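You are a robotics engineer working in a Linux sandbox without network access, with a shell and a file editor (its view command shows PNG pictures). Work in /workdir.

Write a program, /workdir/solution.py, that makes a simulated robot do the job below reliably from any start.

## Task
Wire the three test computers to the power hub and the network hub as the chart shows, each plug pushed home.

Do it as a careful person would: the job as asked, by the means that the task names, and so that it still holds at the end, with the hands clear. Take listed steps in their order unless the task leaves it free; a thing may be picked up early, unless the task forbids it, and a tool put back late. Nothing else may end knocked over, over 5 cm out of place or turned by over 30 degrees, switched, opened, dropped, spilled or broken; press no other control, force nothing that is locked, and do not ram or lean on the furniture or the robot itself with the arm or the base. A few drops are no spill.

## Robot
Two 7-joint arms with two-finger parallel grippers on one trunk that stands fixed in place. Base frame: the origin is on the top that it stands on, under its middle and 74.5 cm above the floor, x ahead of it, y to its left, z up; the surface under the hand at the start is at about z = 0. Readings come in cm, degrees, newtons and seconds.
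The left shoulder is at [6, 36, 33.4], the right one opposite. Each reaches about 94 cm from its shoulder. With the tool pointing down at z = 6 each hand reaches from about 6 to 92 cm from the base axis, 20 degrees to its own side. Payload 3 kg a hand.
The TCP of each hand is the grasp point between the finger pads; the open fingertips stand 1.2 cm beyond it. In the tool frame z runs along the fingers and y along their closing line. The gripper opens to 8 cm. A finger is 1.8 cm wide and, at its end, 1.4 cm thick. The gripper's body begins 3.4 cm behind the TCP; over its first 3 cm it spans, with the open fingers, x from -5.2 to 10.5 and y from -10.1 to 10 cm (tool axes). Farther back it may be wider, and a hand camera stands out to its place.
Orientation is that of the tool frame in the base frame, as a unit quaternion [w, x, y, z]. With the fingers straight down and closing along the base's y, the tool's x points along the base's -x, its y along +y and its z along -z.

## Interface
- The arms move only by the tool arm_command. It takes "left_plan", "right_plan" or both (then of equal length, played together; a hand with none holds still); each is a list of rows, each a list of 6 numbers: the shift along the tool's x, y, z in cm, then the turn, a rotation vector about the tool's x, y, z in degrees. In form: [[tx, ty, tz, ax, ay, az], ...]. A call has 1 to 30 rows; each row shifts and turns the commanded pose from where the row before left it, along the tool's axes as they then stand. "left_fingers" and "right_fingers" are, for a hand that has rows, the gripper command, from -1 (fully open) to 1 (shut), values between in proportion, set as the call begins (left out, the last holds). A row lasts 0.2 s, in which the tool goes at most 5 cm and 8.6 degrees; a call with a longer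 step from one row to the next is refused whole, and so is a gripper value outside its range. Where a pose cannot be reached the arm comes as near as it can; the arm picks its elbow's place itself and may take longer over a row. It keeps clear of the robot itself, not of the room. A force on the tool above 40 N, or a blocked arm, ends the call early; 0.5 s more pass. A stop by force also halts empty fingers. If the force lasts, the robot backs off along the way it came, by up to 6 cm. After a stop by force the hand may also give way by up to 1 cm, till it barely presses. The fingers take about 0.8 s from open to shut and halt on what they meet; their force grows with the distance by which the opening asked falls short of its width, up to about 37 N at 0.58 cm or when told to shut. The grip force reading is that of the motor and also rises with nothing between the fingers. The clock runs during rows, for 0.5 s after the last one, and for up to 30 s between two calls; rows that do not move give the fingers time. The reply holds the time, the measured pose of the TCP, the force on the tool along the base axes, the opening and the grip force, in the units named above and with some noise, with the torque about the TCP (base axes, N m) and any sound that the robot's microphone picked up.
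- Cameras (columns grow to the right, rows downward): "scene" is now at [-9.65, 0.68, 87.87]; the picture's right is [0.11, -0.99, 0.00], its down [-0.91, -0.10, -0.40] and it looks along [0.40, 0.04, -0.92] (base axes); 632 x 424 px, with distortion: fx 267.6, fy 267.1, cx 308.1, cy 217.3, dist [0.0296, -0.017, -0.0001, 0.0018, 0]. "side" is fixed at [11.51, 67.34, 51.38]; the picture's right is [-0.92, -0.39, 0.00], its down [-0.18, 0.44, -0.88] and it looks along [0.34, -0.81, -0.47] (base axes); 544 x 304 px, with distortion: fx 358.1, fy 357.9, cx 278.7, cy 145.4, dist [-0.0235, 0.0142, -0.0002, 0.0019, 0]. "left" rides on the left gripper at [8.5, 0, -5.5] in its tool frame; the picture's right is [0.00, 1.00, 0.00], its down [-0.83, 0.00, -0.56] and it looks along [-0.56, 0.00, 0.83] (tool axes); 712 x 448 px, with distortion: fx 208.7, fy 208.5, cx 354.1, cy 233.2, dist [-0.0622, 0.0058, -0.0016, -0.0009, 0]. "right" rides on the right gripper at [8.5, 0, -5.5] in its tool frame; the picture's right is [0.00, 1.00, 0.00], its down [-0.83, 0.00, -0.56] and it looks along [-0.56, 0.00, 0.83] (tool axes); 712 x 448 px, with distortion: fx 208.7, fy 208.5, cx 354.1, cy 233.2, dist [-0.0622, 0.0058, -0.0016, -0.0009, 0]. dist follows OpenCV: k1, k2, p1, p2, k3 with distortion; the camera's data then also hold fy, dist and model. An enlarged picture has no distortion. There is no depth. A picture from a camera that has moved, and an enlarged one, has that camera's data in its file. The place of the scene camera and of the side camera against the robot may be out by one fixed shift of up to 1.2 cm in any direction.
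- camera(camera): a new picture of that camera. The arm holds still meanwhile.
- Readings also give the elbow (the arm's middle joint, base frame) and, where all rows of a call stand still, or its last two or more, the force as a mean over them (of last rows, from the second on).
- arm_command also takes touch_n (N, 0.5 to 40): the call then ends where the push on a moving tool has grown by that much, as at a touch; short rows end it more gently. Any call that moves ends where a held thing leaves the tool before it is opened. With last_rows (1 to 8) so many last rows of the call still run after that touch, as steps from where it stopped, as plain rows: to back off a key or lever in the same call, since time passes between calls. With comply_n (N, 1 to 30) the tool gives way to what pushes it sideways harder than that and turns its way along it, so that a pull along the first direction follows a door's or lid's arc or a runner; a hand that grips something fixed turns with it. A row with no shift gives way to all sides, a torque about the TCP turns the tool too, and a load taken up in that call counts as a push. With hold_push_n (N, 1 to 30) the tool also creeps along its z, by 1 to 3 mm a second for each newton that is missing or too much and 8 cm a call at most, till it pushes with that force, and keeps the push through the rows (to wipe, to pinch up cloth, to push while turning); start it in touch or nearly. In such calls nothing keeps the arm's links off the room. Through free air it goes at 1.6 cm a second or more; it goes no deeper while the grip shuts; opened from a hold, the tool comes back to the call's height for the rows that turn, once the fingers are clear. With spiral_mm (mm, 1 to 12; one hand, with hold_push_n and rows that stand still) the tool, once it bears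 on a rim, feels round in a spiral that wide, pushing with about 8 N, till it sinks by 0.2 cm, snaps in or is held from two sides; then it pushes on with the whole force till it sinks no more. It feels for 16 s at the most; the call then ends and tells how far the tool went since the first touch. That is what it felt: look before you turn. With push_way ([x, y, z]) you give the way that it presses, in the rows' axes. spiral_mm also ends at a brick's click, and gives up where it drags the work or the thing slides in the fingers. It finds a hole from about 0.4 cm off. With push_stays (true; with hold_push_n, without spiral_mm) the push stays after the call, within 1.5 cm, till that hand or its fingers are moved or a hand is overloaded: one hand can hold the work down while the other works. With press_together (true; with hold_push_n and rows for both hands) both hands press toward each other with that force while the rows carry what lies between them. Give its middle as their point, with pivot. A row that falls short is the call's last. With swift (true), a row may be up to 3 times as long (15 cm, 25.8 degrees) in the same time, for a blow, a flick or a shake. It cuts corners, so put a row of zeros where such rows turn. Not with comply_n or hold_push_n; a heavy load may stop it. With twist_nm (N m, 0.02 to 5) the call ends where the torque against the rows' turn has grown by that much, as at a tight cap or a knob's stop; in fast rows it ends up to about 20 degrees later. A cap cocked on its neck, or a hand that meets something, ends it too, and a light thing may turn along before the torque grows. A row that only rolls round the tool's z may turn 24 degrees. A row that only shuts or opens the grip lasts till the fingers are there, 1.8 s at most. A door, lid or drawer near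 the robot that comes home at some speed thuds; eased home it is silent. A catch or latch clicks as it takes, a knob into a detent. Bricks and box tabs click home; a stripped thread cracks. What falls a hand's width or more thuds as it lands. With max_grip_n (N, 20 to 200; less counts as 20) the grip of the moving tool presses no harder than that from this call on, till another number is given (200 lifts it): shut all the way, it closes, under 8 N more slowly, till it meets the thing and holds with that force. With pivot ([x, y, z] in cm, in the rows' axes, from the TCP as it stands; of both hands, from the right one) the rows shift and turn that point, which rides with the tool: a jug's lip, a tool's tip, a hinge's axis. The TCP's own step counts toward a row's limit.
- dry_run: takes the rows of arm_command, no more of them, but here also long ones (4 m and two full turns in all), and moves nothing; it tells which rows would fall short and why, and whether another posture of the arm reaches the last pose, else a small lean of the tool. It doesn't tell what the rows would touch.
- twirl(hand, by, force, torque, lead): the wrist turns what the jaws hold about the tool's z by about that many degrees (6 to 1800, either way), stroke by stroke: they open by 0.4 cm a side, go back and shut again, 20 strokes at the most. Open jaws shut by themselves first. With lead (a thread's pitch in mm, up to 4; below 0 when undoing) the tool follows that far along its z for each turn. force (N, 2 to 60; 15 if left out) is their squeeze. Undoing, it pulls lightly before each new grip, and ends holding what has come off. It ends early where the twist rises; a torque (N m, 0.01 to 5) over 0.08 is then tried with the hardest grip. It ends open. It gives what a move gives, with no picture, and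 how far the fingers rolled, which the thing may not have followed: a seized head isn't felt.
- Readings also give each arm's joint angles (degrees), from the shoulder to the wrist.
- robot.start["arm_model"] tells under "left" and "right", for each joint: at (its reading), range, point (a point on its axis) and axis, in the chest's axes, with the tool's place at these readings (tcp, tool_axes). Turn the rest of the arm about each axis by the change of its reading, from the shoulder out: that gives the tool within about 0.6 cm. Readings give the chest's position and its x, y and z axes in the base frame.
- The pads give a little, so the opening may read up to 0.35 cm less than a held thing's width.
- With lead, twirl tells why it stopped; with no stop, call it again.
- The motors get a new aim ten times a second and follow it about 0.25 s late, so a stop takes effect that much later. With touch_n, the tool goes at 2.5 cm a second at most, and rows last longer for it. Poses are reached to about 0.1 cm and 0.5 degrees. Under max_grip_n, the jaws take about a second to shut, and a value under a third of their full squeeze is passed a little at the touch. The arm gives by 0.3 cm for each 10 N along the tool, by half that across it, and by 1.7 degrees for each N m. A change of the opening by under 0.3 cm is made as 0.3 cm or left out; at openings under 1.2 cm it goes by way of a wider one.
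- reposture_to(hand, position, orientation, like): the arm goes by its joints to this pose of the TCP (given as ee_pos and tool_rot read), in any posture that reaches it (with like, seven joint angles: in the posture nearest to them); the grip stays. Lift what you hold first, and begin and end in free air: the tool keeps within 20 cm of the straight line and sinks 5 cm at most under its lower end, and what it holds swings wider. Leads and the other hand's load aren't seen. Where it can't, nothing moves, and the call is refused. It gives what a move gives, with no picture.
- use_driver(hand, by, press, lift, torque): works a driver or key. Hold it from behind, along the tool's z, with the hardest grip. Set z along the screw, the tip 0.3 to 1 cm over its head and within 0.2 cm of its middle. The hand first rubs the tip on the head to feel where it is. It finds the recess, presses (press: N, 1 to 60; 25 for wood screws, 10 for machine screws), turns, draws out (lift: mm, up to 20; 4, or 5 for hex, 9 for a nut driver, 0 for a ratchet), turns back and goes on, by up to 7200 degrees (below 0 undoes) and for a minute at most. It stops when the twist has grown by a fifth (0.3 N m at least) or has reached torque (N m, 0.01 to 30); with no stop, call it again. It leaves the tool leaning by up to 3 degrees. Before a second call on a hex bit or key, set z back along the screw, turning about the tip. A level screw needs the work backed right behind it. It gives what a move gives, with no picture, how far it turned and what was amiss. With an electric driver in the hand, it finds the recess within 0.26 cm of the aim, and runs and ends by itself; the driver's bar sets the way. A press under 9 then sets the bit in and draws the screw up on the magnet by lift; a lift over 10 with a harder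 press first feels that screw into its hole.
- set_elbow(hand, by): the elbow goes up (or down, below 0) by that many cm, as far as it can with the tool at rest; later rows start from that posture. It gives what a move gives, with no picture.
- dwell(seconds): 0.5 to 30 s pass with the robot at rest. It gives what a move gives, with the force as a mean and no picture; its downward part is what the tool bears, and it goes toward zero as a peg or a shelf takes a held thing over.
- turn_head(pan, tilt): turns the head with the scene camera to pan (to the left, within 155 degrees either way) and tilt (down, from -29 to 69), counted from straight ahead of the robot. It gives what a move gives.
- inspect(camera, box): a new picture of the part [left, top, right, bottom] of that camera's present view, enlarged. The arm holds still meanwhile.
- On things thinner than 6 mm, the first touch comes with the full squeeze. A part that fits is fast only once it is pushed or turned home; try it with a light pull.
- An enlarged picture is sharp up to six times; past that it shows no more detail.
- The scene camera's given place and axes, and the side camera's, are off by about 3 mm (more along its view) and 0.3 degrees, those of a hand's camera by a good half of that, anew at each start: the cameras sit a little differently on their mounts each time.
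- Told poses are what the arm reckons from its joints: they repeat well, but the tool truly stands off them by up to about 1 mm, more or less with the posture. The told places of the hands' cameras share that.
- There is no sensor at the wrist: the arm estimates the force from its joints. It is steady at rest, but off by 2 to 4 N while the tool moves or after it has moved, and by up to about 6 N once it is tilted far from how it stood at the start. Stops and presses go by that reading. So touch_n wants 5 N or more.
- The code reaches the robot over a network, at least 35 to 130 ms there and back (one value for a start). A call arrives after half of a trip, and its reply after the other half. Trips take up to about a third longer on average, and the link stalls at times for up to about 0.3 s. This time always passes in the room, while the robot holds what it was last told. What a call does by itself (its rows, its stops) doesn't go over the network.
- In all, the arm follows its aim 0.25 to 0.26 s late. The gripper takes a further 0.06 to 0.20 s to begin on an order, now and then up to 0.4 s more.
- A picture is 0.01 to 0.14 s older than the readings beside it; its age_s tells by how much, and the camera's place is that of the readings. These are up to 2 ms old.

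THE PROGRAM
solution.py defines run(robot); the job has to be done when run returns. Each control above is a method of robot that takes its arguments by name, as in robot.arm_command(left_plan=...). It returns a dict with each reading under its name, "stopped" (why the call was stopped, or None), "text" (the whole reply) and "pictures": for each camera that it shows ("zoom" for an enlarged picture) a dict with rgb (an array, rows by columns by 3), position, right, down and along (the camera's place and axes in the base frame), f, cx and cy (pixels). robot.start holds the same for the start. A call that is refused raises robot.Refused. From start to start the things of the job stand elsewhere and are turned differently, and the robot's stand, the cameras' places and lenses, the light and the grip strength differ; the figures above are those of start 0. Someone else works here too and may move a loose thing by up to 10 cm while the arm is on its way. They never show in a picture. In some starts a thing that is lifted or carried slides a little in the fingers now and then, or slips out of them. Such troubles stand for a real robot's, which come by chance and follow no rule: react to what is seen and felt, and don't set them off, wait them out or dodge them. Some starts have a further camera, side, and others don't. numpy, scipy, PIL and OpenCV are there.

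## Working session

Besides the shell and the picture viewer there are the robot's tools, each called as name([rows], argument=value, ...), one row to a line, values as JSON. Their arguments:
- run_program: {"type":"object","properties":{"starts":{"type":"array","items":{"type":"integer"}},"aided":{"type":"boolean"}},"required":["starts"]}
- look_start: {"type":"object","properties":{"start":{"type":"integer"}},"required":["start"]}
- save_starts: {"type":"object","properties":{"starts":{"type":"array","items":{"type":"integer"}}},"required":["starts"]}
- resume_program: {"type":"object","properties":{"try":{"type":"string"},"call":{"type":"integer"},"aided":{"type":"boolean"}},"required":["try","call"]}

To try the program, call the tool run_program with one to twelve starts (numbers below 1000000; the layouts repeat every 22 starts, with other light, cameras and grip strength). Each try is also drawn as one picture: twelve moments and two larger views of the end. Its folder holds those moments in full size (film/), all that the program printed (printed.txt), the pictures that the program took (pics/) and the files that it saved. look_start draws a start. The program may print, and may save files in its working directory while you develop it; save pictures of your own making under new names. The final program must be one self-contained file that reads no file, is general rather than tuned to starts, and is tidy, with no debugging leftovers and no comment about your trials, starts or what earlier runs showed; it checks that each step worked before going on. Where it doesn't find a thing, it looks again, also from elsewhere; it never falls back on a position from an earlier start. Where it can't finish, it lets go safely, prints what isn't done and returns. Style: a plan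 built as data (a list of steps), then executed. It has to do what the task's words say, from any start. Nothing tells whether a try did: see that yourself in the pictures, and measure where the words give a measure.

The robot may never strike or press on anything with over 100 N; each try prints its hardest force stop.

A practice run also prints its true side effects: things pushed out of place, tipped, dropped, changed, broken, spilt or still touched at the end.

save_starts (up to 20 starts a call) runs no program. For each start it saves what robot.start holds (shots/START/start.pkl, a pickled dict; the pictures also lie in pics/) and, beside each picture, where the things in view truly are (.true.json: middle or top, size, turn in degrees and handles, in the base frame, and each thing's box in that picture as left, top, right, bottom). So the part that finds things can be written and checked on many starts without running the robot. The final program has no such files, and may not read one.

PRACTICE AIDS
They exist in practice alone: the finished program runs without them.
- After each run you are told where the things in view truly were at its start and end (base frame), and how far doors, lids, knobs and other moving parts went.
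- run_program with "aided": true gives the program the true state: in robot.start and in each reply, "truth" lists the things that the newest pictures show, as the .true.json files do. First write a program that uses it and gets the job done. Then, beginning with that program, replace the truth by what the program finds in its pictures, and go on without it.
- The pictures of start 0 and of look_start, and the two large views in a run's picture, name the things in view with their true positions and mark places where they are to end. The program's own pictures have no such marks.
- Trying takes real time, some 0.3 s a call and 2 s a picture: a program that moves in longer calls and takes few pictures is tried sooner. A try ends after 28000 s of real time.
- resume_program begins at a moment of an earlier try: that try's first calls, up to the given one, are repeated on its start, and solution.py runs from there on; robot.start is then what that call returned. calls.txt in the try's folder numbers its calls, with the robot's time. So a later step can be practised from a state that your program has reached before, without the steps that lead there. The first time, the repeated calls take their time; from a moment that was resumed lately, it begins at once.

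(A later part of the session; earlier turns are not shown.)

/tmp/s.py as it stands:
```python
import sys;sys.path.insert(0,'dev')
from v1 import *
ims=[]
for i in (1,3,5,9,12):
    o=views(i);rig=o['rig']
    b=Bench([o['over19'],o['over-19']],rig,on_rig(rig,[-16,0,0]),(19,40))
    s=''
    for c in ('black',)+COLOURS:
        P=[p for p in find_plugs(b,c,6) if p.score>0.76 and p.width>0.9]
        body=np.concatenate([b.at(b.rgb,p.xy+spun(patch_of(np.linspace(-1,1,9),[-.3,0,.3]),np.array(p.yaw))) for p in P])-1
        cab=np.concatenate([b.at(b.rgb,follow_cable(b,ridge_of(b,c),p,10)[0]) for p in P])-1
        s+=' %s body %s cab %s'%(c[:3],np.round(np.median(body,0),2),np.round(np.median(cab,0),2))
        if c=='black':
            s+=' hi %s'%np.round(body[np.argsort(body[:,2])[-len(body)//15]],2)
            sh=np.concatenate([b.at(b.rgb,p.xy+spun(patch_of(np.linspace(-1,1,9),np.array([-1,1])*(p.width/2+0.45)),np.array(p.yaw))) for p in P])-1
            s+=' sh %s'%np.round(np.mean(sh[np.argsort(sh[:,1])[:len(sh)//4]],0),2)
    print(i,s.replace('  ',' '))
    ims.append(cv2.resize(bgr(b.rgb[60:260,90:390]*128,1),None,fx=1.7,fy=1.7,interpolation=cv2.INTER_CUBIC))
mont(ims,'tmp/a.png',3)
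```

```bash
cd /workdir; cat dev/parts/40_leads.py
```

```text
# ------------------------------------------------------------------ the leads on the bench

Shape = namedtuple("Shape", "width height tip widest")
SHAPES = {"flat": Shape(1.55, 0.9, 0.9, 1.64), "round": Shape(1.08, 1.08, 0.92, 1.38), "patch": Shape(1.4, 1.2, 1.3, 1.48)}
BODY, RELIEF, CABLE, CABLE_LENGTH = 2.6, 1.0, 0.39, 32.0
TAIL, FLAT_FROM, TRACED = BODY / 2 + RELIEF, 1.25, 22.0


def grown(image, pixels):
    size = 2 * int(round(pixels)) + 1
    return cv2.dilate(image, cv2.getStructuringElement(cv2.MORPH_ELLIPSE, (size, size)))


def lead_maps(shade, step):
    """How much of each pixel is a lead of each colour, from its colour as a share of the bare bench's.

    A shadow keeps the bench's tint, while black plastic lacks its blue.
    """
    red, green, blue = np.moveaxis(shade, -1, 0)
    warmth = (red - blue) / np.clip(shade.mean(-1), 0.6, 1.0)
    warm = smoothstep(warmth, 0.55, 1.2) * smoothstep(blue, 1.2, 1.0)
    golden = smoothstep((green - blue) / np.maximum(red - blue, 0.1), 0.3, 0.5)
    dark = smoothstep(3 * (red - blue) + 1 - blue, 0.45, 0.85) * smoothstep(blue, 0.95, 0.8)
    return {"red": warm * (1 - golden), "yellow": warm * golden, "blue": smoothstep(-warmth, 0.2, 0.5),
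            "black": dark * (1 - grown(warm, 0.2 / step))}


class Bench:
    """The bench from above, from pictures taken at one place.

    maps tells where each colour of lead lies; likely is half filled in where a lead may be hidden.
    """

    HEIGHT = 0.5

    def __init__(self, views, rig, middle, half, step=0.1):
        self.eye, self.rig, self.step = views[0].eye, rig, step
        self.axes = turn(rig[3])
        self.corner = at_height(middle, self.HEIGHT) + self.axes @ [half[0], half[1], 0.0]
        shape = tuple(int(2 * side / step) for side in half)
        self.rgb, self.seen = np.zeros((*shape, 3), np.float32), np.zeros(shape, bool)
        corners = on_rig(rig, block([-0.8, 12.0], [-RIG_HALF - 0.4, RIG_HALF + 0.4], np.array([0.0, BOX_TOP]) - SOCKET_Z))
        outline = cv2.convexHull(np.int32(self.pixels(np.array([self.apparent(corner) for corner in corners]))))
        open_bench = cv2.fillConvexPoly(np.ones(shape, np.uint8), outline, 0) > 0
        for view in views:
            rgb, seen = flatten(view, self.corner, -self.axes[:, 0], -self.axes[:, 1], shape, step)
            seen &= open_bench
            fresh = seen & ~self.seen
            self.rgb[fresh] = (rgb / self.bare_colour(rgb, seen))[fresh]
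            self.seen |= seen
        self.rgb[~self.seen] = 1.0
        self.maps = lead_maps(cv2.GaussianBlur(self.rgb, (0, 0), 0.06 / step), step)
        self.likely = {colour: np.maximum(share, 0.5 * np.maximum(grown(self.others(colour), 0.2 / step), ~self.seen))
                       for colour, share in self.maps.items()}

    def plugs(self):
        return [plug for colour in self.maps for plug in find_plugs(self, colour, 10)]

    def others(self, colour):
        return np.clip(sum(share for name, share in self.maps.items() if name != colour), 0, 1)

    def bare_colour(self, rgb, seen):
        """The colour that the bare bench would have at each pixel."""
        tint = np.log(rgb[..., 2] + 4) - np.log(rgb[..., 0] + 4)
        bare = seen & (np.abs(tint - np.median(tint[seen])) < 0.12)
        colour = np.median(rgb[bare], 0)
        for width, darkest in ((5.0, 0.5), (2.0, 0.8)):
            weight = (bare & (rgb[..., 1] > darkest * colour[..., 1])).astype(np.float32)
            sums = np.dstack([rgb * weight[..., None] + 1e-3 * colour, weight + 1e-3]).astype(np.float32)
            for _ in range(2):
                sums = cv2.blur(sums, (int(2.4 * width / self.step),) * 2)
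            colour = sums[..., :3] / sums[..., 3:]
        return colour

    def places(self, rows, columns):
        return self.corner - self.step * (rows[..., None] * self.axes[:, 0] + columns[..., None] * self.axes[:, 1])

    def pixels(self, xy):
        return ((self.corner[:2] - xy) @ self.axes[:2, :2] / self.step)[..., ::-1]

    def at(self, image, xy):
        return sample(image, self.pixels(xy))

    def stroke(self, line, width):
        """A map that is 1 along a line and 0 elsewhere."""
        corners = np.round(self.pixels(line)).astype(np.int32)
        return cv2.polylines(np.zeros(self.seen.shape, np.float32), [corners], False, 1.0, round(width / self.step))

    def apparent(self, point):
        """Where on the map a point above the bench shows."""
        return (self.eye + (point - self.eye) * (self.eye[2] - self.HEIGHT) / (self.eye[2] - point[2]))[:2]


class Plug:
    """A plug as it lies: the middle of its body, its heading, and its cable from the relief on.

    One with no score is not seen itself, but taken to lie where its cable ends. One that is pinned has its cable
    under that of its partner.
    """

    def __init__(self, colour, xy, yaw, score=1.0, width=0.0, socket=None):
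        self.colour, self.xy, self.yaw, self.score, self.width, self.socket = colour, xy, yaw, score, width, socket
        self.kind = socket.kind if socket else "patch" if colour != "black" else "flat" if width > FLAT_FROM else "round"
        self.cable = np.zeros((0, 2))
        self.partner, self.pinned = None, False

    def overlaps(self, other):
        return np.linalg.norm(self.xy - other.xy) < 0.8

    @property
    def tail(self):
        return self.xy - TAIL * heading(self.yaw)[:2]

    @property
    def half(self):
        """Points every half cm from the plug's middle to that of its lead."""
        return np.concatenate([np.linspace(self.xy, self.tail, 5, endpoint=False), self.cable[:len(self.cable) // 2 + 1][:33]])


def patch_of(xs, ys):
    return np.array([(x, y) for x in xs for y in ys], float)


def spun(points, yaws):
    """Points given along and across a heading, turned to each of several headings."""
    cos, sin = np.cos(np.radians(yaws))[..., None], np.sin(np.radians(yaws))[..., None]
    return np.stack([cos * points[:, 0] - sin * points[:, 1], sin * points[:, 0] + cos * points[:, 1]], -1)


def plug_match(bench, colour, xy, yaws):
    """How well a plug fits at each place and heading: a body and a cable, with bare bench round them."""
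    own, likely = bench.maps[colour], bench.likely[colour]
    round_it = np.maximum(own, np.float32(0.4) * ~bench.seen)
    body = patch_of(np.linspace(-1.15, 1.15, 7), np.linspace(-0.4, 0.4, 3))
    zones = [(likely, body, 1.0), (own, body, 0.3),
             (likely, patch_of(np.linspace(-3.3, -1.5, 6), [0.0]), 0.45),
             (own, patch_of([-1.75, -2.1, -2.5], [-0.75, -0.55, 0.55, 0.75]), -0.45),
             (own, patch_of(np.linspace(-1.0, 1.0, 4), [-1.25, -0.95, 0.95, 1.25]), -0.35),
             (round_it, patch_of([2.7, 3.1, 3.5], np.linspace(-0.6, 0.6, 5)), -0.6),
             (own, patch_of([1.6, 2.0], [-0.5, 0.5]), -0.1)]
    return sum(weight * bench.at(image, xy[:, None, None] + spun(zone, yaws)).mean(-1)
               for image, zone, weight in zones) - 0.75


def plug_width(bench, colour, xy, yaw):
    """The width of a plug's body, less what its sides add in a slanting view."""
    grid = patch_of(np.linspace(-0.9, 0.9, 7), np.arange(-1.3, 1.31, 0.05))
    filled = np.percentile(bench.at(bench.likely[colour], xy + spun(grid, np.array(yaw))).reshape(7, -1), 30, axis=0)
    runs, _ = ndimage.label(filled > 0.55)
    slant = abs((xy - bench.eye[:2]) @ heading(yaw + 90)[:2]) / bench.eye[2]
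    return 0.05 * (runs == max(runs[len(runs) // 2], 1)).sum() - 0.55 * slant


def fit_plug(bench, colour, xy, yaw, reach, swing):
    """The plug that fits best within so many cm and degrees of a guess."""
    near = xy + patch_of(*[np.linspace(-reach, reach, round(20 * reach) + 1)] * 2)
    turns = yaw + np.linspace(-swing, swing, round(0.8 * swing) + 1)
    match = plug_match(bench, colour, near, turns)
    weight = np.exp((match - match.max()) / 0.018)
    xy, yaw = weight.sum(1) @ near / weight.sum(), float(wrap(weight.sum(0) @ turns / weight.sum()))
    return Plug(colour, xy, yaw, float(match.max()), plug_width(bench, colour, xy, yaw))


def find_plugs(bench, colour, most):
    """Likely plugs of a colour, best first."""
    thick = cv2.blur(bench.maps[colour], (int(0.8 / bench.step),) * 2)
    stride = int(round(0.2 / bench.step))
    rows, columns = np.nonzero(thick[::stride, ::stride] > 0.68)
    if not len(rows):
        return []
    keep = np.argsort(-thick[rows * stride, columns * stride], kind="stable")[:6000]
    xy, yaws = bench.places(rows[keep] * stride, columns[keep] * stride)[:, :2], np.arange(-180.0, 180.0, 7.5)
    match = plug_match(bench, colour, xy, yaws)
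    plugs = []
    while len(plugs) < most and match.max() > 0.3:
        spot, way = np.unravel_index(np.argmax(match), match.shape)
        plugs.append(fit_plug(bench, colour, xy[spot], yaws[way], 0.3, 10.0))
        along, across = ((xy - plugs[-1].xy) @ turn(plugs[-1].yaw)[:2, :2]).T
        match[(np.abs(along) < 2.2) & (np.abs(across) < 0.8)] = -1
    return plugs


def follow_cable(bench, ridge, plug, length, goals=()):
    """Follows the cable from a plug, keeping many smooth courses alive.

    Returns the likeliest course, and for each of the goals that one arrives at, (cost, course).
    """
    stride, bends = 0.5, np.arange(-24.0, 24.1, 3.0)
    starts = patch_of(np.linspace(-0.2, 0.2, 5), np.arange(-12.0, 12.1, 3.0))
    courses = (plug.tail + starts[:, :1] * heading(plug.yaw + 90)[:2])[:, None]
    way, bend, cost = plug.yaw + 180 + starts[:, 1], np.zeros(len(starts)), 0.002 * starts[:, 1] ** 2
    arrivals = {}
    for step in range(1, int(length / stride) + 1):
        ways = way[:, None] + bends
        ends = courses[:, -1:] + spun(np.array([[stride, 0.0]]), ways)[..., 0, :]
        costs = (cost[:, None] + 1 - bench.at(ridge, ends)
                 + 0.1 * (bends / 15) ** 2 + 0.06 * ((bends - bend[:, None]) / 6) ** 2).ravel()
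        ways, ends = ways.ravel(), ends.reshape(-1, 2)
        order = np.argsort(costs)
        cells = (np.column_stack([ends / 0.12, wrap(ways) / 5]).round() @ [1e7, 1e3, 1.0])[order]
        order = order[np.sort(np.unique(cells, return_index=True)[1])]
        blocks = (ends[order] // 1.5) @ [1e3, 1.0]
        grouped = np.argsort(blocks, kind="stable")
        rank = np.arange(len(order)) - np.searchsorted(blocks[grouped], blocks[grouped])
        order = order[np.sort(grouped[rank < 50])][:600]
        courses = np.concatenate([courses[order // len(bends)], ends[order, None]], 1)
        way, bend, cost = ways[order], bends[order % len(bends)], costs[order]
        for goal in goals if step * stride > CABLE_LENGTH - 7 else ():
            total = (cost / step * CABLE_LENGTH / stride + ((step * stride - CABLE_LENGTH) / 1.5) ** 2
                     + ((courses[:, -1] - goal.tail) ** 2).sum(1) / 0.5 ** 2 + (wrap(way - goal.yaw) / 20) ** 2)
            if total.min() < arrivals.get(goal, (np.inf,))[0]:
                arrivals[goal] = (float(total.min()), courses[np.argmin(total)])
    return courses[0], arrivals


def ridge_of(bench, colour):
    """A map that is 1 along the middle of the cables of a colour; the black ones show thinner."""
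    lying = 1.15 * bench.likely[colour] + 0.5 * (colour == "black") * bench.maps[colour]
    return np.clip(cv2.GaussianBlur(lying, (0, 0), 0.12 / bench.step), 0, 1)


def seated_plug(bench, socket, colour):
    """The plug in a socket, as it shows on a map."""
    tail = bench.apparent(on_rig(bench.rig, [-BODY - RELIEF, socket.y, 0.0]))
    return Plug(colour, tail + TAIL * heading(bench.rig[3])[:2], bench.rig[3], socket=socket)


def closed_loop(rig, wire, course):
    """The outline that a wire along a course encloses together with the rig."""
    first, last = on_rig(rig, [[5.0, socket.y, 0.0] for socket in wire.sockets])[:, :2]
    return np.array([first, *course, last])


def likely_loop(rig, wire):
    """Roughly where a wire will hang once both its plugs are in."""
    a, b = (socket.y for socket in wire.sockets)
    across = np.cos(np.linspace(0, np.pi, 60))
    depth = BODY + RELIEF + np.sqrt((0.45 * CABLE_LENGTH) ** 2 - ((a - b) / 2) ** 2) * (1 - across ** 2) ** 0.85
    local = np.stack([-depth, (a + b) / 2 + (a - b) / 2 * across, 0 * depth], 1)
    return closed_loop(rig, wire, on_rig(rig, local)[:, :2])


def traced_loop(bench, wire):
    """Where a wire with both plugs in hangs; it sags from the height of its sockets to the bench."""
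    ridge, (a, b) = ridge_of(bench, wire.colour), (seated_plug(bench, socket, wire.colour) for socket in wire.sockets)
    cost, course = follow_cable(bench, ridge, a, CABLE_LENGTH + 4, [b])[1][b]
    back_cost, back_course = follow_cable(bench, ridge, b, CABLE_LENGTH + 4, [a])[1][a]
    if min(cost, back_cost) > 2 * TRACED:
        return likely_loop(bench.rig, wire)
    course, eye = course if cost < back_cost else back_course[::-1], bench.eye
    above = (SOCKET_Z - bench.HEIGHT) * np.cos(np.linspace(0, np.pi, len(course))) ** 2
    return closed_loop(bench.rig, wire, course + (eye[:2] - course) * (above / (eye[2] - bench.HEIGHT))[:, None])


def within(loops, points):
    """How far the innermost of some points lies within one of some loops; negative if all lie outside."""
    return max((cv2.pointPolygonTest(np.float32(loop), (float(x), float(y)), True) for loop in loops for x, y in points),
               default=-np.inf)


def pair_worth(a, b, cost):
    """How strongly two plugs belong to one lead: by their looks, the cable between them and its folded shape."""
    worth = sum(20 * (min(plug.score, 0.9) - 0.45) - 12 * max(0.8 - plug.width, 0) * (not plug.socket)
                for plug in (a, b)) - 0.5 * cost
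    apart = np.linalg.norm(a.xy - b.xy) * (not b.socket)
    if a.colour == "black":
        unlike = (a.width - FLAT_FROM) * (-1 if b.kind == "flat" else 1) + 0.2 if b.socket else abs(a.width - b.width)
        worth -= 5 * smoothstep(unlike, 0.25, 0.0) + 0.4 * np.clip(apart - 5.5, 0, 5)
    return worth - max(apart - 22, 0)


def find_leads(bench, colour, count, anchors, taken):
    """Up to count leads of a colour that have a loose end, each as a pair of plugs.

    anchors are the sockets that hold one end of such a lead, taken are all sockets that hold a plug. A doubtful plug
    may point either way; the cable decides.
    """
    seated = [seated_plug(bench, socket, colour) for socket in taken]
    plugs = [plug for plug in find_plugs(bench, colour, 2 * count + 4)
             if plug.score > 0.45 and depth_of(bench.rig, plug.xy) < 30
             and all(np.linalg.norm(plug.xy - other.xy) > 1.5 for other in seated)]
    twins = [fit_plug(bench, colour, plug.xy, plug.yaw + 180, 0.5, 10.0) for plug in plugs if plug.score < 0.75]
    plugs += [twin for twin in twins if twin.score > 0.4]
    plugs += [plug for plug in seated if plug.socket in anchors]
    ridge, links = ridge_of(bench, colour), {}
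    for plug in plugs:
        plug.cable, arrivals = follow_cable(bench, ridge, plug, CABLE_LENGTH + 3, [p for p in plugs if p is not plug])
        for other, (cost, course) in arrivals.items():
            if cost < links.get((plug, other), (TRACED,))[0]:
                links[plug, other], links[other, plug] = (cost, course), (cost, course[::-1])
    pairs = {(a, b): pair_worth(a, b, links.get((a, b), (TRACED,))[0]) for a, b in itertools.combinations(plugs, 2)
             if not a.socket and ((a, b) in links or count == 1 or not b.socket)}
    pairs = {pair: worth for pair, worth in pairs.items() if worth > 0}
    choices = [leads for size in range(count + 1) for leads in itertools.combinations(pairs, size)
               if sum(not b.socket for _, b in leads) <= count - len(anchors)
               and not any(a.overlaps(b) for a, b in itertools.combinations(sum(leads, ()), 2))]
    leads = list(max(choices, key=lambda leads: sum(pairs[pair] for pair in leads)))
    for a, b in leads:
        if (a, b) in links:
            a.cable, b.cable = links[a, b][1], links[b, a][1]
    for plug in sorted(plugs, key=lambda plug: -plug.score - bool(plug.socket)):
        wanted = plug.socket or plug.score > 0.7 and sum(not b.socket for _, b in leads) < count - len(anchors)
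        if wanted and not any(map(plug.overlaps, sum(leads, ()))) and bench.at(ridge, plug.cable[:50]).mean() > 0.7:
            leads.append((unseen_partner(plug), plug))
    for a, b in leads:
        a.partner, b.partner = b, a
        for crossing in crossings(bench, [a], [b]):
            (a if crossing.under else b).pinned |= bool(crossing.behind < 13)
    return leads


def unseen_partner(plug):
    """The plug that must lie at the far end of another one's cable."""
    cable = plug.cable[int(2 * CABLE_LENGTH) - 2::-1]
    yaw = yaw_of(cable[0] - cable[3])
    partner = Plug(plug.colour, cable[0] + TAIL * heading(yaw)[:2], yaw, 0.0, 2 * FLAT_FROM - plug.width)
    partner.cable = cable
    return partner


def middle_of(lead):
    return (lead[0].xy + lead[1].xy) / 2


def point_on(line, index):
    return np.stack([np.interp(index, np.arange(len(line)), part) for part in line.T], -1)


def unevenness(bench, line, index, half):
    """How much the shade changes along the middle of a cable, within some cm of a point on it."""
    along, line = np.linspace(-1, 1, 31), ndimage.gaussian_filter1d(line, 0.8, axis=0, mode="nearest")
    points, ahead, behind = (point_on(line, index + 2 * half * along + step) for step in (0, 1, -1))
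    bows = block(np.linspace(-0.18, 0.18, 13), np.linspace(-0.12, 0.12, 7), np.linspace(-0.08, 0.08, 5))
    offsets = bows @ [along ** 0, along, along ** 2 - 1 / 3] + np.array([-0.05, 0.0, 0.05])[:, None, None]
    shades = np.log(bench.at(bench.rgb, points + offsets[..., None] * unit(ahead - behind)[:, ::-1] * [1, -1]) + 0.05)
    return signal.detrend(shades, axis=2).std(2).mean((0, 2)).min()


Crossing = namedtuple("Crossing", "plug behind under")


def crossings(bench, lead, other):
    """Where another lead crosses a lead: behind which plug, how far, and whether the lead passes under it.

    The upper cable is the one whose shade goes on unbroken.
    """
    found = []
    for plug, neighbour in itertools.product(lead, other):
        lines = plug.half, neighbour.half
        own, theirs = (line @ [1, 1j] for line in lines)
        steps, their_steps, gaps = np.diff(own)[:, None], np.diff(theirs), theirs[:-1] - own[:-1, None]
        sines = (steps.conj() * their_steps).imag + 1e-9
        shares = np.stack([(gaps.conj() * way).imag / sines for way in (their_steps, steps)])
        for at in np.argwhere(((shares >= 0) & (shares < 1)).all(0)):
            half = min(0.105 / abs(sines[tuple(at)]), 1.3)
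            rough = [unevenness(bench, line, index, half) for line, index in zip(lines, at + shares[:, at[0], at[1]])]
            found.append(Crossing(plug, at[0] / 2, rough[0] > rough[1]))
    return found


def refine_plug(bench, plug):
    """A plug found again on a closer map, or None if it no longer lies there."""
    close = fit_plug(bench, plug.colour, plug.xy, plug.yaw, 0.9, 20.0)
    if close.score < 0.35:
        return None
    ridge = ridge_of(bench, plug.colour) * (0.6 + 0.4 * bench.stroke(plug.cable + close.xy - plug.xy, 1.8))
    close.cable, close.partner = follow_cable(bench, ridge, close, 14.0)[0], plug.partner
    return close


def still_there(bench, plug, behind):
    """Whether a fresh map has the lead where the fingers are about to take it."""
    at = int(round(2 * (behind - TAIL)))
    body = plug.xy + np.outer(np.linspace(-3, 1, 9), heading(plug.yaw)[:2])
    line = plug.cable[max(at - 3, 0):at + 4] if at > 0 else body
    return bench.at(grown(bench.maps[plug.colour], 0.3 / bench.step), line).mean() > 0.6
```

```bash
cd /workdir; cat dev/parts/70_hand.py; cat tmp/t14.py; cat dev/harness.py; cat dev/f.py; nproc; uptime
```

```text
# ------------------------------------------------------------------ the hands

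STILL = [0.0] * 6


class Hand:
    """One hand: keeps the pose it was last told, moves it along straight lines and takes its pictures.

    rig is where the rig stands by this hand's own reckoning, shift how far its camera sits from its told place,
    unreached the poses that it has fallen short of.
    """

    def __init__(self, robot, name, sounds):
        self.robot, self.name, self.arm = robot, name, Arm(robot.start, name)
        self.lens = robot.start["pictures"][name]
        self.rig, self.shift, self.sounds, self.unreached = None, np.zeros(3), sounds, []
        self.aim = Pose(None, 0.0, 0.0)
        self.read(robot.start)
        self.take_measured()

    def read(self, reply):
        w, x, y, z = reply[f"{self.name}_tool_rot"]
        self.tcp = np.array(reply[f"{self.name}_ee_pos"], float)
        self.axes = Rotation.from_quat([x, y, z, w]).as_matrix()
        self.opening = float(reply[f"{self.name}_grip_width"])
        self.joints = np.array(reply[f"{self.name}_joint angles"], float)
        self.stopped = reply.get("stopped")
        self.listen(reply)

    def listen(self, reply):
        self.sounds += [sound for sound in str(reply.get("heard")).split(", ") if sound in ("snap", "pop")]

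    def take_measured(self):
        """Takes the measured pose for the one last told."""
        yaw, roll, pitch = Rotation.from_matrix(self.axes @ TOOL_DOWN).as_euler("ZXY", degrees=True)
        self.aim, self.aim_axes = Pose(self.tcp, self.aim.yaw + wrap(yaw - self.aim.yaw), -pitch, roll), self.axes

    def command(self, rows, opening=None, **options):
        if opening is not None:
            options[f"{self.name}_fingers"] = float(np.clip(1 - opening / 4, -1, 1))
        self.read(self.robot.arm_command(**{f"{self.name}_plan": rows}, **options))

    def rows_to(self, points):
        rows, place, axes = [], self.aim.place, self.aim_axes
        for point in points:
            spin = Rotation.from_matrix(axes.T @ point.axes).as_rotvec(degrees=True)
            spin *= min(1.0, 8.4 / (np.linalg.norm(spin) + 1e-9))
            rows.append([float(v) for v in (*(axes.T @ (point.place - place)), *spin)])
            place, axes = point.place, axes @ Rotation.from_rotvec(spin, degrees=True).as_matrix()
        return rows, axes

    def move(self, *poses, stride=4.0, rest=0, opening=None, loaded=False, **options):
        """Goes through poses in straight lines and tells whether it got to the last.

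        A loaded hand gives way, so its measured pose says nothing about the one it was told.
        """
        points = steps_between([self.aim, *poses], stride, 6.5)
        for first in range(0, len(points), 27):
            part, start = points[first:first + 27], self.aim
            rows, axes = self.rows_to(part)
            self.command(rows + [STILL] * (rest if part[-1] is points[-1] else 0), opening, **options)
            self.aim, self.aim_axes = part[-1], axes
            if self.stopped:
                self.take_measured()
                if "on the row's line" in self.stopped and np.allclose(start[1:], part[-1][1:]) and len(poses) == 1:
                    way = unit(part[-1].place - start.place)
                    self.aim, self.aim_axes = start.moved(((self.tcp - start.place) @ way) * way), axes
                return False
        off = np.linalg.norm(self.tcp - self.aim.place)
        skew = np.degrees(Rotation.from_matrix(self.axes.T @ self.aim_axes).magnitude())
        if not loaded and (off > (0.09 if rest else 0.4) or skew > (0.7 if rest else 2.0)):
            self.take_measured()
        return loaded or (off < 0.8 and skew < 4.0)

    def shift_by(self, offset, **options):
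        return self.move(self.aim.moved(offset), **options)

    def rise_to(self, z, **options):
        return self.aim.place[2] >= z or self.move(self.aim.at(z), **options)

    def swing_to(self, pose):
        """Goes by the joints to a pose in free air, with the elbow over the line from the shoulder to the hand."""
        x, y, z, w = map(float, Rotation.from_matrix(pose.axes).as_quat())
        try:
            self.read(self.robot.reposture_to(hand=self.name, position=pose.place.tolist(), orientation=[w, x, y, z],
                                              like=list(map(float, self.arm.upright(pose, self.joints)))))
        except self.robot.Refused:
            return self.move(pose)
        self.aim = pose
        self.take_measured()
        return not self.stopped

    def park(self):
        """Goes up out of the other arm's way."""
        self.swing_to(Pose(self.arm.shoulder + [40.0, 0.0, 40.0], 0.0, 30.0))

    @property
    def gripped(self):
        """The width of what the shut fingers hold, which is a little more than their opening since the pads give."""
        return self.opening + 0.07

    def set_fingers(self, opening):
        self.command([STILL] * 4, opening)

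    def look(self, point, zoom):
        """A picture of the hand's camera, enlarged round a point."""
        right, down, along = CAMERA_AXES @ self.axes.T
        whole = View({**self.lens, "position": self.tcp + self.axes @ CAMERA_PLACE,
                      "right": right, "down": down, "along": along}, self.shift)
        half = whole.size / zoom / 2
        middle = np.clip(whole.project(point), half, whole.size - half)
        box = [int(round(v)) for v in (*(middle - half), *(middle + half))]
        reply = self.robot.inspect(camera=self.name, box=box)
        self.listen(reply)
        return View(reply["pictures"]["zoom"], self.shift)


def camera_pose(eye, yaw, pitch):
    """The hand's pose that puts its camera at a place."""
    pose = Pose(eye, yaw, pitch)
    return pose.moved(-pose.axes @ CAMERA_PLACE)
import sys;sys.path.insert(0,'/workdir/dev')
from f import *
def seated_at(run,n):
    S=[]
    for l in open(f'/workdir/runs/{run}/log.txt'):
        if re.search(r'loose_leads B0*%d '%n,l): break
        m=re.search(r'push_in (.*) -> True',l)
        if m: S.append(m[1])
    return S
def state(a):
    run,n,k=a.split(':');n=int(n);b=bench(run,n);S=seated_at(run,n);j=job_for(run,b.rig)
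    j.seated={s:w.colour for w in j.wires for s in w.sockets if s.name in S}
    j.loops={w:traced_loop(b,w) for w in j.wires if j.joined(w)}
    return b,j,j.wires[int(k)]
if __name__=='__main__':
  ims=[]
  for a in sys.argv[1:]:
    b,j,w=state(a)
    im=np.clip(b.rgb*np.array([95,125,150]),0,255).astype(np.uint8)[...,::-1].copy();im[~b.seen]=30
    for lp in j.loops.values(): cv2.polylines(im,[np.int32(b.pixels(lp))],False,(255,255,255),1,cv2.LINE_AA)
    ends=j.loose_ends(w,j.loose_leads(b,w.colour),None);e=ends[0]
    print(a,[(x.socket.name,round(x.trouble,1),x.hooked) for x in ends])
    if e.hooked:
        for h in j.hands:
            g=choose_swing(b,j.room_for(h),e.plug,np.sign(e.socket.y-across_of(b.rig,e.plug.xy)),[]);print('  ',h.name,G(g),g and np.round(g.leave.place,1),g and round(g.leave.yaw))
            if g: cv2.arrowedLine(im,*(tuple(np.int32(b.pixels(p.place[:2]))) for p in (grasp_pose(g),g.leave)),(0,255,0),2,cv2.LINE_AA)
    ims.append(tag(im[25:330,130:700].copy(),a[-10:]))
  mont(ims,'/workdir/tmp/a.png',2)


# ---- development harness
import pickle,time as _time
_LOG=open('log.txt','w');_N=[0];_S={'t':0,'truth':None,'n':0,'h':'right','q':{}}
def _f(x):
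    if isinstance(x,Plug): return '<%s %s %s y%.0f s%.2f w%.2f%s>'%(x.colour,x.kind,np.round(x.xy,1),x.yaw,x.score,x.width,' @'+x.socket.name if x.socket else ' pinned'*bool(x.pinned))
    if isinstance(x,Grasp): p=grasp_pose(x);return 'G(%s y%.0f p%.0f r%.0f o%.1f b%.1f%s%s c%.1f)'%(np.round(p.place,1),*p[1:],x.opening,x.hold.behind,' back' if x.backward else '',' direct' if x.direct else '',x.cost)+(' in'+str(np.round((x.entry.place-p.place)[:2],1)) if x.entry else '')+(' leave' if x.leave else '')
    if isinstance(x,Pose): return 'P(%s y%.0f p%.0f r%.0f)'%(np.round(x.place,1),*x[1:])
    if isinstance(x,Socket): return x.name
    if isinstance(x,Hand): return x.name
    if isinstance(x,End): return 'E(%s %s t%.1f %s)'%(_f(x.plug),x.socket.name,x.trouble,_f(x.hooked))
    if isinstance(x,Wire): return x.sockets[0].name+'-'+x.sockets[1].name
    if isinstance(x,Bench): return 'B%02d'%x.n
    if isinstance(x,(tuple,list)): return '('+' '.join(map(_f,x))+')'
    if isinstance(x,np.ndarray): return np.array2string(np.round(x,2),suppress_small=True)
    if isinstance(x,float): return '%.2f'%x
    return str(x)
def log(*a): print(*map(_f,a),file=_LOG,flush=True)
class Spy:
    def __init__(s,r): s.r=r;s.start=r.start;s.Refused=r.Refused;s.n=0
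    def __getattr__(s,n):
        def f(**k):
            o=getattr(s.r,n)(**k);s.n+=1;_S['n']=s.n
            h=_S['h']='left' if 'left_plan' in k or 'left' in (k.get('hand'),k.get('camera')) else 'right'
            if 'truth' in o: _S['truth']=o['truth']
            if h+'_wrist_force' not in o: return o
            _S['force']=o[h+'_wrist_force'];_S['torque']=o[h+'_ft_torque'];_S['t']=o['t'];p=np.array(o[h+'_ee_pos'])
            st=o.get('stopped')
            if st and not (o.get('heard')=='snap' and 'as was asked' in st): log('      stop#%d'%s.n,st.split('): ')[-1][:60].replace('the force on the tool changed by as much as was asked; the c','touch'),p)
            if 'spiral_mm' in k: log('      spiral#%d'%s.n,p)
            if o.get('heard'): log('      heard#%d'%s.n,o['heard'],p)
            if o['right_elbow'][1]<-44: log('      elbow',o['right_elbow'])
            return o
        return f
def _wrap(owner,name,args=lambda a:(),after=lambda a,r:(r,)):
    fn=getattr(owner,name) if owner else globals()[name]
    def g(*a,**k):
        r=fn(*a,**k);log('  #%d'%_S['n'],name,*args(a),'->',*after(a,r));return r
    setattr(owner,name,g) if owner else globals().__setitem__(name,g)
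_bi=Bench.__init__
def _keep(views): return [{**v.__dict__,'rgb':cv2.imencode('.png',v.rgb.astype(np.uint8))[1]} for v in views]
def _init(s,views,rig,middle,half,step=0.1):
    _bi(s,views,rig,middle,half,step);_N[0]+=1;s.n=_N[0]
    pickle.dump((_keep(views),rig,middle,half,step,_S['truth']),open('b%02d.pkl'%s.n,'wb'))
Bench.__init__=_init
_wrap(Job,'calibrate',lambda a:a[1:],lambda a,r:(r,a[1].rig,a[1].shift))
_wrap(Job,'plan_wiring')
_ce=Job.choose_end
def _ce2(s,*a):
    r=_ce(s,*a);log('  #%d'%_S['n'],*(('chosen',r[1],r[2],r[0].socket,s.hand) if r else ('choose_end -> None',)))
    if r and _S['truth']:
        T=[t for t in _S['truth'] if 'plug' in t['name'] and np.linalg.norm(np.array(t['centre'][:2])-r[1].xy)<1.2]
        if T: log('      truth',{k:v for k,v in T[0].items() if k not in('name','box','corners')})
    return r
Job.choose_end=_ce2
_mv=Hand.move
def _mv2(s,*poses,**k):
    q=s.arm.follow(s.joints,[s.aim,*poses])[-1];r=_mv(s,*poses,**k)
    e=np.linalg.norm(s.arm.frames(q)[2][3]-s.arm.frames(s.joints)[2][3])
    if not s.stopped and (e>3 or not r): log('      jump#%d'%_S['n'],r,e,np.round(q),np.round(s.joints),poses[-1])
    return r
Hand.move=_mv2
_sh=sits_home
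def sits_home(view,rig,socket):
    r=_sh(view,rig,socket);_N[0]+=1;log('      seat',_N[0],socket,r)
    pickle.dump((_keep([view]),rig,socket.name),open('s%02d.pkl'%_N[0],'wb'));return r
_mg=measure_grip
def measure_grip(views,kind,planned):
    r=_mg(views,kind,planned);_N[0]+=1
    pickle.dump((_keep(views),kind,planned,r),open('g%02d.pkl'%_N[0],'wb'))
    log('      grip' if r is planned else '      regrip',_N[0],planned,None if r is None else r-planned);return r
_pu=Job.pick_up
def _pu2(s,*a):
    k=len(s.seated);_S['idle']=_S.get('idle',0)+1 if k<=_S.get('best',-1) else 0;_S['best']=max(k,_S.get('best',-1))
    if _S['idle']>(9 if k else 10) or _S["t"]>1800: log('ABORT');raise SystemExit
    return _pu(s,*a)
Job.pick_up=_pu2
_wrap(Job,'tip_over',lambda a:a[1:])
_wd=Job.withdraw
def _wd2(s):
    n=_S['n'];_wd(s)
    if _S['n']-n>4: log('      snag#%d'%n,_S['n']-n)
Job.withdraw=_wd2
_wrap(Job,'press_home',lambda a:a[1:])
_wrap(Job,'check_seats',lambda a:a[1:],lambda a,r:(len(a[0].seated),))
_wrap(Job,'loose_leads',lambda a:a[1:])
_wrap(Job,'look_closely')
_wrap(Job,'loose_ends')
_wrap(None,'choose_grasp',lambda a:(a[0],'L' if a[1].arm.side>0 else 'R'))
_wrap(None,'still_there',lambda a:a[:1])
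_sf=Hand.set_fingers
def _sf2(s,o):
    _sf(s,o)
    if o==0: _S['w']=_S.get('w',[])+[s.gripped]
Hand.set_fingers=_sf2
_wrap(Job,'pick_up',after=lambda a,r:(r,_S.pop('w',[]),a[0].hand.tcp[2]-grasp_pose(a[2]).place[2]))
_sq=Job.square_up
def _sq2(s,*a):
    r=_sq(s,*a)
    if 'w' in _S: log('      squared',_S.pop('w'),r.roll)
    return r
Job.square_up=_sq2
_wrap(None,'choose_draw',lambda a:(a[0],'L' if a[1].arm.side>0 else 'R',a[2],a[3]))
_wrap(None,'choose_swing',lambda a:(a[0],'L' if a[1].arm.side>0 else 'R',a[2]),lambda a,r:(r,r and r.leave))
_wrap(None,'choose_fetch',lambda a:(a[0],'L' if a[1].arm.side>0 else 'R',a[2]),lambda a,r:(r,r and r.leave))
_wrap(Job,'put_down',lambda a:a[1:],lambda a,r:())
_wrap(Job,'push_in',lambda a:a[1:2])
_wrap(Job,'connect',lambda a:a[1:2],lambda a,r:(r,'t=%.0f cpu=%.0f'%(_S['t'],_time.process_time()),'\n'))
_run=run
def run(robot):
    try: _run(Spy(robot))
    except SystemExit: print('aborted')
import sys,re,time;sys.path.insert(0,'/workdir/dev')
from b import *
class FR:
    def __init__(s,i): s.start=pickle.load(open(f'/workdir/shots/{i%22}/start.pkl','rb'))
def job_for(run,rig,seated=()):
    j=Job(FR(int(run.split('start')[1])));j.seated={SOCKETS[n]:c for n,c in seated}
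    S=SOCKETS;j.wires=[Wire(c,(S[a],S[b])) for c,a,b in (('black','POWER 1','red 5 V'),('black','POWER 2','yellow 5 V'),('black','POWER 3','blue 5 V'),('red','red NET','NETWORK 1'),('yellow','yellow NET','NETWORK 2'),('blue','blue NET','NETWORK 3'))]
    for h in j.hands:
        h.rig=rig;p=j.lookout(h);q=h.arm.follow(h.joints,[h.aim,p,p,p])[-1]
        q=np.array(h.arm.upright(p,q));q=h.arm.follow(q,[p]*8)[-1];h.joints=q;h.aim=p
    j.hand=j.hands[1];return j
def G(x):
    if not x: return None
    p=grasp_pose(x);return 'G(%s y%.0f p%.0f r%.0f o%.1f b%.1f%s%s c%.1f)'%(np.round(p.place,1),*p[1:],x.opening,x.hold.behind,' back' if x.backward else '',' direct' if x.direct else '',x.cost)+(' in' if x.entry else '')+(' leave' if x.leave else '')
2
 10:41:54 up 16:13,  0 users,  load average: 0.02, 0.13, 0.12
```

```bash
cd /workdir; cat dev/b.py; cat dev/s.py; cat dev/q.py; ls runs | tail -12; grep -n "" runs/042_start108/log.txt | sed -n 60,140p | cut -c1-220
```

```text
import sys;sys.path.insert(0,'/workdir/dev')
from v1 import *
def bench(run,n):
    vs,rig,middle,half,step,truth=pickle.load(open(f'/workdir/runs/{run}/b{n:02d}.pkl','rb'))
    V=[]
    for e in vs:
        v=View.__new__(View);v.__dict__.update(e);v.rgb=cv2.imdecode(e['rgb'],1).astype(np.float32);V.append(v)
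    b=Bench(V,rig,middle,half,step);b.views=V;b.truth=truth;return b
def tag(im,s):
    cv2.putText(im,str(s),(5,18),0,0.6,(0,255,255),2);return im
if __name__=='__main__':
    run=sys.argv[1];ims=[]
    for a in sys.argv[2:]:
        n=int(a.rstrip('m'));b=bench(run,n)
        if a.endswith('m'): ims.append(tag(show(b),a))
        else:
            for v in b.views: ims.append(tag(cv2.rotate(bgr(v),cv2.ROTATE_180),a))
    mont(ims,'/workdir/tmp/a.png',2)
import sys,re,glob
for pat in sys.argv[1:]:
  for d in sorted(glob.glob(f'/workdir/runs/{pat}*')):
    L=open(d+'/log.txt').read().split('\n');print('==',d.split('/')[-1],open(d+'/printed.txt').read().strip()[-200:].replace('\n',' '))
    n={'in':0,'sweep':0,'roll':0,'spiral':0};look='';t='';stops=[];sp=0
    for l in L:
        s=re.sub(r'\s+',' ',l.strip()).replace('[ ','[').replace(' ]',']')
        if 'chosen' in s: look=s.split('chosen ')[1];stops=[];sp=0
        if 'touch [' in s: stops.append(s.split('touch ')[1].split()[-1].rstrip(']'))
        if 'pick_up' in s: n['sweep']+=' in[' in look;n['roll']+=not re.search(' r-?0 ',look)
        if 'spiral#' in s: n['spiral']+=1;sp+=1;continue
        if 'push_in' in s and 'True' in s:
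            n['in']+=1
            if sp: print(' ',s.split()[0],'spirals',sp,'|',look)
        if 'connect' in s: t=s.split('-> ')[1]
        if re.search('pick_up -> False|put_down|push_in.*False|unroll',s): print(' ',s[:70],*stops[-1:],'|',look)
        elif re.search(r'pop|snag|blocked|limit|connect.*False|press_home|elbow|jump|regrip|squared|seat.*False|tip_over|ABORT|None\)|thud|error|choose_end -> None|calibrate.*False|left the',s) and 'plan_wiring' not in s: print(' ',s[:170])
    print('  ',n,t)
import sys,re;sys.path.insert(0,'/workdir/dev')
from b import *
# montage of the surveys of a run: q.py run first count [every]
run=sys.argv[1];first=int(sys.argv[2]);count=int(sys.argv[3])
L=open(f'/workdir/runs/{run}/log.txt').read().split('\n')
S=[];cur=None
for l in L:
    m=re.search(r'#(\d+) loose_leads B(\d+)',l)
    if m and (not S or S[-1][0]!=int(m[2])): S.append([int(m[2]),'#'+m[1],None])
    m=re.search(r'chosen <(\w+) \w+ \[\s*([-\d.]+)\s+([-\d.]+)\s*\] y(\S+).*G\(.* b(\S+)',l)
    if m and S: S[-1][2]=(float(m[2]),float(m[3]));S[-1][1]+=' b'+m[5]
    for k,t in (('pick_up -> False',' miss'),('put_down',' put'),('pop',' POP')):
        if k in l and S and 'seats' not in l: S[-1][1]+=t
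    m=re.search(r'push_in (.*) -> (\w)',l)
    if m: S[-1][1]+=' '+m[1].replace('NETWORK','N').replace('POWER','P')+('' if m[2]=='T' else ' FAIL')
ims=[]
for n,t,xy in S[first:first+count]:
    b=bench(run,n);rgb=b.rgb.copy()
    im=np.clip(rgb*np.array([95,125,150]),0,255).astype(np.uint8)[...,::-1].copy();im[~b.seen]=30
    if xy: cv2.circle(im,tuple(b.pixels(np.array(xy)).astype(int)),26,(0,255,0),1,cv2.LINE_AA)
    im=cv2.resize(im[25:335,90:770],None,fx=.68,fy=.68,interpolation=cv2.INTER_AREA)
    cv2.putText(im,f'B{n} {t}',(4,im.shape[0]-6),0,0.45,(255,255,255),1,cv2.LINE_AA);ims.append(im)
mont(ims,'/workdir/tmp/a.png',3);print(len(S))
038_start128
039_start128
040_start172
041_start194
042_start103
042_start108
042_start109
042_start111
042_start115
042_start122
042_start216
042_start99
60:  #115 choose_grasp B16 R -> G([32.  14.8  1.5] y37 p20 r0 o2.0 b0.0 direct c0.3)
61:  #117 look_closely -> (B17 <black round [32.4 15. ] y37 s0.96 w1.25>)
62:  #117 choose_grasp B17 R -> G([32.  14.7  1.5] y37 p20 r0 o2.1 b0.0 direct c0.3)
63:  #117 chosen <black round [32.4 15. ] y37 s0.96 w1.25> G([32.  14.7  1.5] y37 p20 r0 o2.1 b0.0 direct c0.3) red 5 V right
64:  #119 still_there B18 -> True
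65:  #122 pick_up -> True (1.06) 0.07
66:      grip 19 [ 0.5  -1.08 20.  ] [0. 0. 0.]
67:      heard#131 snap [38.65  2.82  5.18]
68:  #134 push_in red 5 V -> True
69:  #138 loose_leads B20 black -> ((<black round [29.4 -6.2] y5 s0.99 w1.08> <black flat [29.  -1.6] y6 s0.91 w1.57>) (<black flat [30.  18.5] y56 s0.94 w1.56> <black round [40.1  3.8] y0 s1.00 w0.00 @red 5 V>))
70:  #138 loose_ends -> (E(<black flat [30.  18.5] y56 s0.94 w1.56> POWER 1 t0.0 False))
71:  #138 choose_grasp B20 R -> G([29.8 18.4  1.6] y56 p4 r-5 o2.4 b0.0 direct c0.5)
72:  #140 look_closely -> (B21 <black flat [30.  18.6] y56 s0.98 w1.65>)
73:  #140 choose_grasp B21 R -> G([29.8 18.4  1.6] y56 p4 r-5 o2.5 b0.0 direct c0.5)
74:  #140 chosen <black flat [30.  18.6] y56 s0.98 w1.65> G([29.8 18.4  1.6] y56 p4 r-5 o2.5 b0.0 direct c0.5) POWER 1 right
75:  #142 still_there B22 -> True
76:  #145 pick_up -> True (1.57) 0.00
77:      grip 23 [ 0.22 -1.1   4.  ] [0. 0. 0.]
78:      stop#154 touch [38.23 14.61  5.37]
79:      stop#156 it sank and bears again, or is held from two sides; the comm [38.89 14.6   5.59]
80:      spiral#156 [38.89 14.6   5.59]
81:      grip 24 [ 0.22 -1.1   4.  ] [0. 0. 0.]
82:      heard#166 snap [38.97 14.67  5.36]
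83:  #169 push_in POWER 1 -> True
84:  #169 connect POWER 1-red 5 V -> True t=309 cpu=34 
85:
86:  #173 loose_leads B25 red -> ((<red patch [ 31.2 -20. ] y-32 s1.00 w1.46> <red patch [ 31.  -23.6] y-23 s1.00 w1.40>))
87:  #173 loose_ends -> (E(<red patch [ 31.2 -20. ] y-32 s1.00 w1.46> red NET t0.1 False) E(<red patch [ 31.  -23.6] y-23 s1.00 w1.40> NETWORK 1 t2.1 False))
88:  #173 choose_grasp B25 L -> G([ 30.4 -19.5   1.4] y-42 p4 r-0 o2.6 b0.7 direct c0.6)
89:  #173 choose_grasp B25 R -> G([ 30.7 -19.7   1.5] y-32 p-16 r-0 o2.0 b0.7 direct c1.5)
90:  #177 look_closely -> (B26 <red patch [ 31.1 -19.8] y-31 s1.00 w1.45>)
91:  #177 choose_grasp B26 L -> G([ 30.3 -19.3   1.4] y-41 p4 r-0 o2.6 b0.7 direct c0.7) in[0.6 0.7] leave
92:  #177 chosen <red patch [ 31.1 -19.8] y-31 s1.00 w1.45> G([ 30.3 -19.3   1.4] y-41 p4 r-0 o2.6 b0.7 direct c0.7) in[0.6 0.7] leave red NET left
93:  #179 still_there B27 -> True
94:  #185 pick_up -> True (1.38) -0.01
95:      grip 28 [ 0.92 -0.77  4.  ] [0. 0. 0.]
96:      heard#195 snap [38.34 -0.79  4.95]
97:  #198 push_in red NET -> True
98:  #201 loose_leads B29 red -> ((<red patch [ 30.8 -23.3] y-54 s1.00 w1.38> <red patch [40.1 -0.2] y0 s1.00 w0.00 @red NET>))
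99:  #201 loose_ends -> (E(<red patch [ 30.8 -23.3] y-54 s1.00 w1.38> NETWORK 1 t0.0 False))
100:  #201 choose_grasp B29 L -> G([ 30.7 -23.1   1.4] y-54 p4 r-0 o2.2 b0.0 direct c0.0)
101:  #203 look_closely -> (B30 <red patch [ 30.9 -23.1] y-53 s1.00 w1.45>)
102:  #203 choose_grasp B30 L -> G([ 30.8 -22.9   1.4] y-53 p4 r-0 o2.3 b0.0 direct c0.0)
103:  #203 chosen <red patch [ 30.9 -23.1] y-53 s1.00 w1.45> G([ 30.8 -22.9   1.4] y-53 p4 r-0 o2.3 b0.0 direct c0.0) NETWORK 1 left
104:  #205 still_there B31 -> True
105:  #208 pick_up -> True (1.38) 0.09
106:      grip 32 [ 0.22 -0.87  4.  ] [0. 0. 0.]
107:      heard#217 snap [ 39.   -21.79   5.04]
108:  #220 push_in NETWORK 1 -> True
109:  #220 connect red NET-NETWORK 1 -> True t=391 cpu=40 
110:
111:  #224 loose_leads B33 blue -> ((<blue patch [ 30.7 -10.7] y-5 s1.00 w1.47> <blue patch [ 32.2 -15.7] y-4 s1.00 w1.46>))
112:  #224 loose_ends -> (E(<blue patch [ 32.2 -15.7] y-4 s1.00 w1.46> NETWORK 3 t1.0 True) E(<blue patch [ 30.7 -10.7] y-5 s1.00 w1.47> blue NET t7.4 False))
113:  #224 choose_swing B33 L <blue patch [ 32.2 -15.7] y-4 s1.00 w1.46> -> G([ 25.2 -15.5   1.4] y1 p4 r0 o2.0 b6.8 c1.0) leave P([ 23.4 -19.4   1.9] y-23 p4 r0)
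114:  #224 choose_swing B33 R <blue patch [ 32.2 -15.7] y-4 s1.00 w1.46> -> G([ 15.4 -12.    1.6] y71 p-22 r0 o2.0 b19.3 back c4.9) leave P([ 15.9 -12.2   2.1] y47 p-22 r0)
115:  #226 still_there B34 -> True
116:  #229 pick_up -> True (0.28) -0.01
117:  #238 loose_leads B35 blue -> ((<blue patch [ 31. -11.] y24 s1.00 w1.49> <blue patch [ 31.3 -15.2] y48 s1.00 w1.45>))
118:  #238 loose_ends -> (E(<blue patch [ 31.3 -15.2] y48 s1.00 w1.45> NETWORK 3 t1.0 True) E(<blue patch [ 31. -11.] y24 s1.00 w1.49> blue NET t7.7 False))
119:  #238 choose_swing B35 L <blue patch [ 31.3 -15.2] y48 s1.00 w1.45> -> G([ 27.6 -19.2   1.4] y41 p-4 r0 o2.0 b5.3 c1.0) leave P([ 25.4 -25.7   1.9] y5 p-4 r0)
120:  #240 still_there B36 -> True
121:  #243 pick_up -> True (0.28) 0.03
122:  #251 loose_leads B37 blue -> ((<blue patch [ 30.5 -24.7] y16 s0.99 w1.54> <blue patch [ 31. -11.] y26 s1.00 w1.49>))
123:  #251 loose_ends -> (E(<blue patch [ 30.5 -24.7] y16 s0.99 w1.54> NETWORK 3 t0.0 False) E(<blue patch [ 31. -11.] y26 s1.00 w1.49> blue NET t0.4 False))
124:  #251 choose_grasp B37 L -> G([ 30.3 -24.7   1.4] y16 p4 r0 o2.4 b0.0 direct c0.0)
125:  #253 look_closely -> (B38 <blue patch [ 30.7 -24.4] y16 s1.00 w1.55>)
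126:  #253 choose_grasp B38 L -> G([ 30.5 -24.5   1.4] y16 p4 r0 o2.4 b0.0 direct c0.0)
127:  #253 chosen <blue patch [ 30.7 -24.4] y16 s1.00 w1.55> G([ 30.5 -24.5   1.4] y16 p4 r0 o2.4 b0.0 direct c0.0) NETWORK 3 left
128:  #255 still_there B39 -> True
129:  #258 pick_up -> True (1.38) -0.01
130:      regrip 40 [ 0.22 -0.77  4.  ] [-0.13 -0.2  -3.91]
131:      stop#267 touch [ 38.54 -28.6    5.14]
132:      stop#269 it sank and bears again, or is held from two sides; the comm [ 38.72 -28.56   5.14]
133:      spiral#269 [ 38.72 -28.56   5.14]
134:      grip 41 [ 0.08 -0.97  0.09] [0. 0. 0.]
135:      stop#279 touch [ 38.59 -28.59   5.15]
136:      stop#281 it sank and bears again, or is held from two sides; the comm [ 38.99 -28.6    5.2 ]
137:      spiral#281 [ 38.99 -28.6    5.2 ]
138:      heard#281 snap [ 38.99 -28.6    5.2 ]
139:  #284 push_in NETWORK 3 -> True
140:  #287 loose_leads B42 blue -> ((<blue patch [ 31.4 -11.1] y51 s1.00 w1.48> <blue patch [ 40.2 -30.4] y0 s1.00 w0.00 @NETWORK 3>))
```

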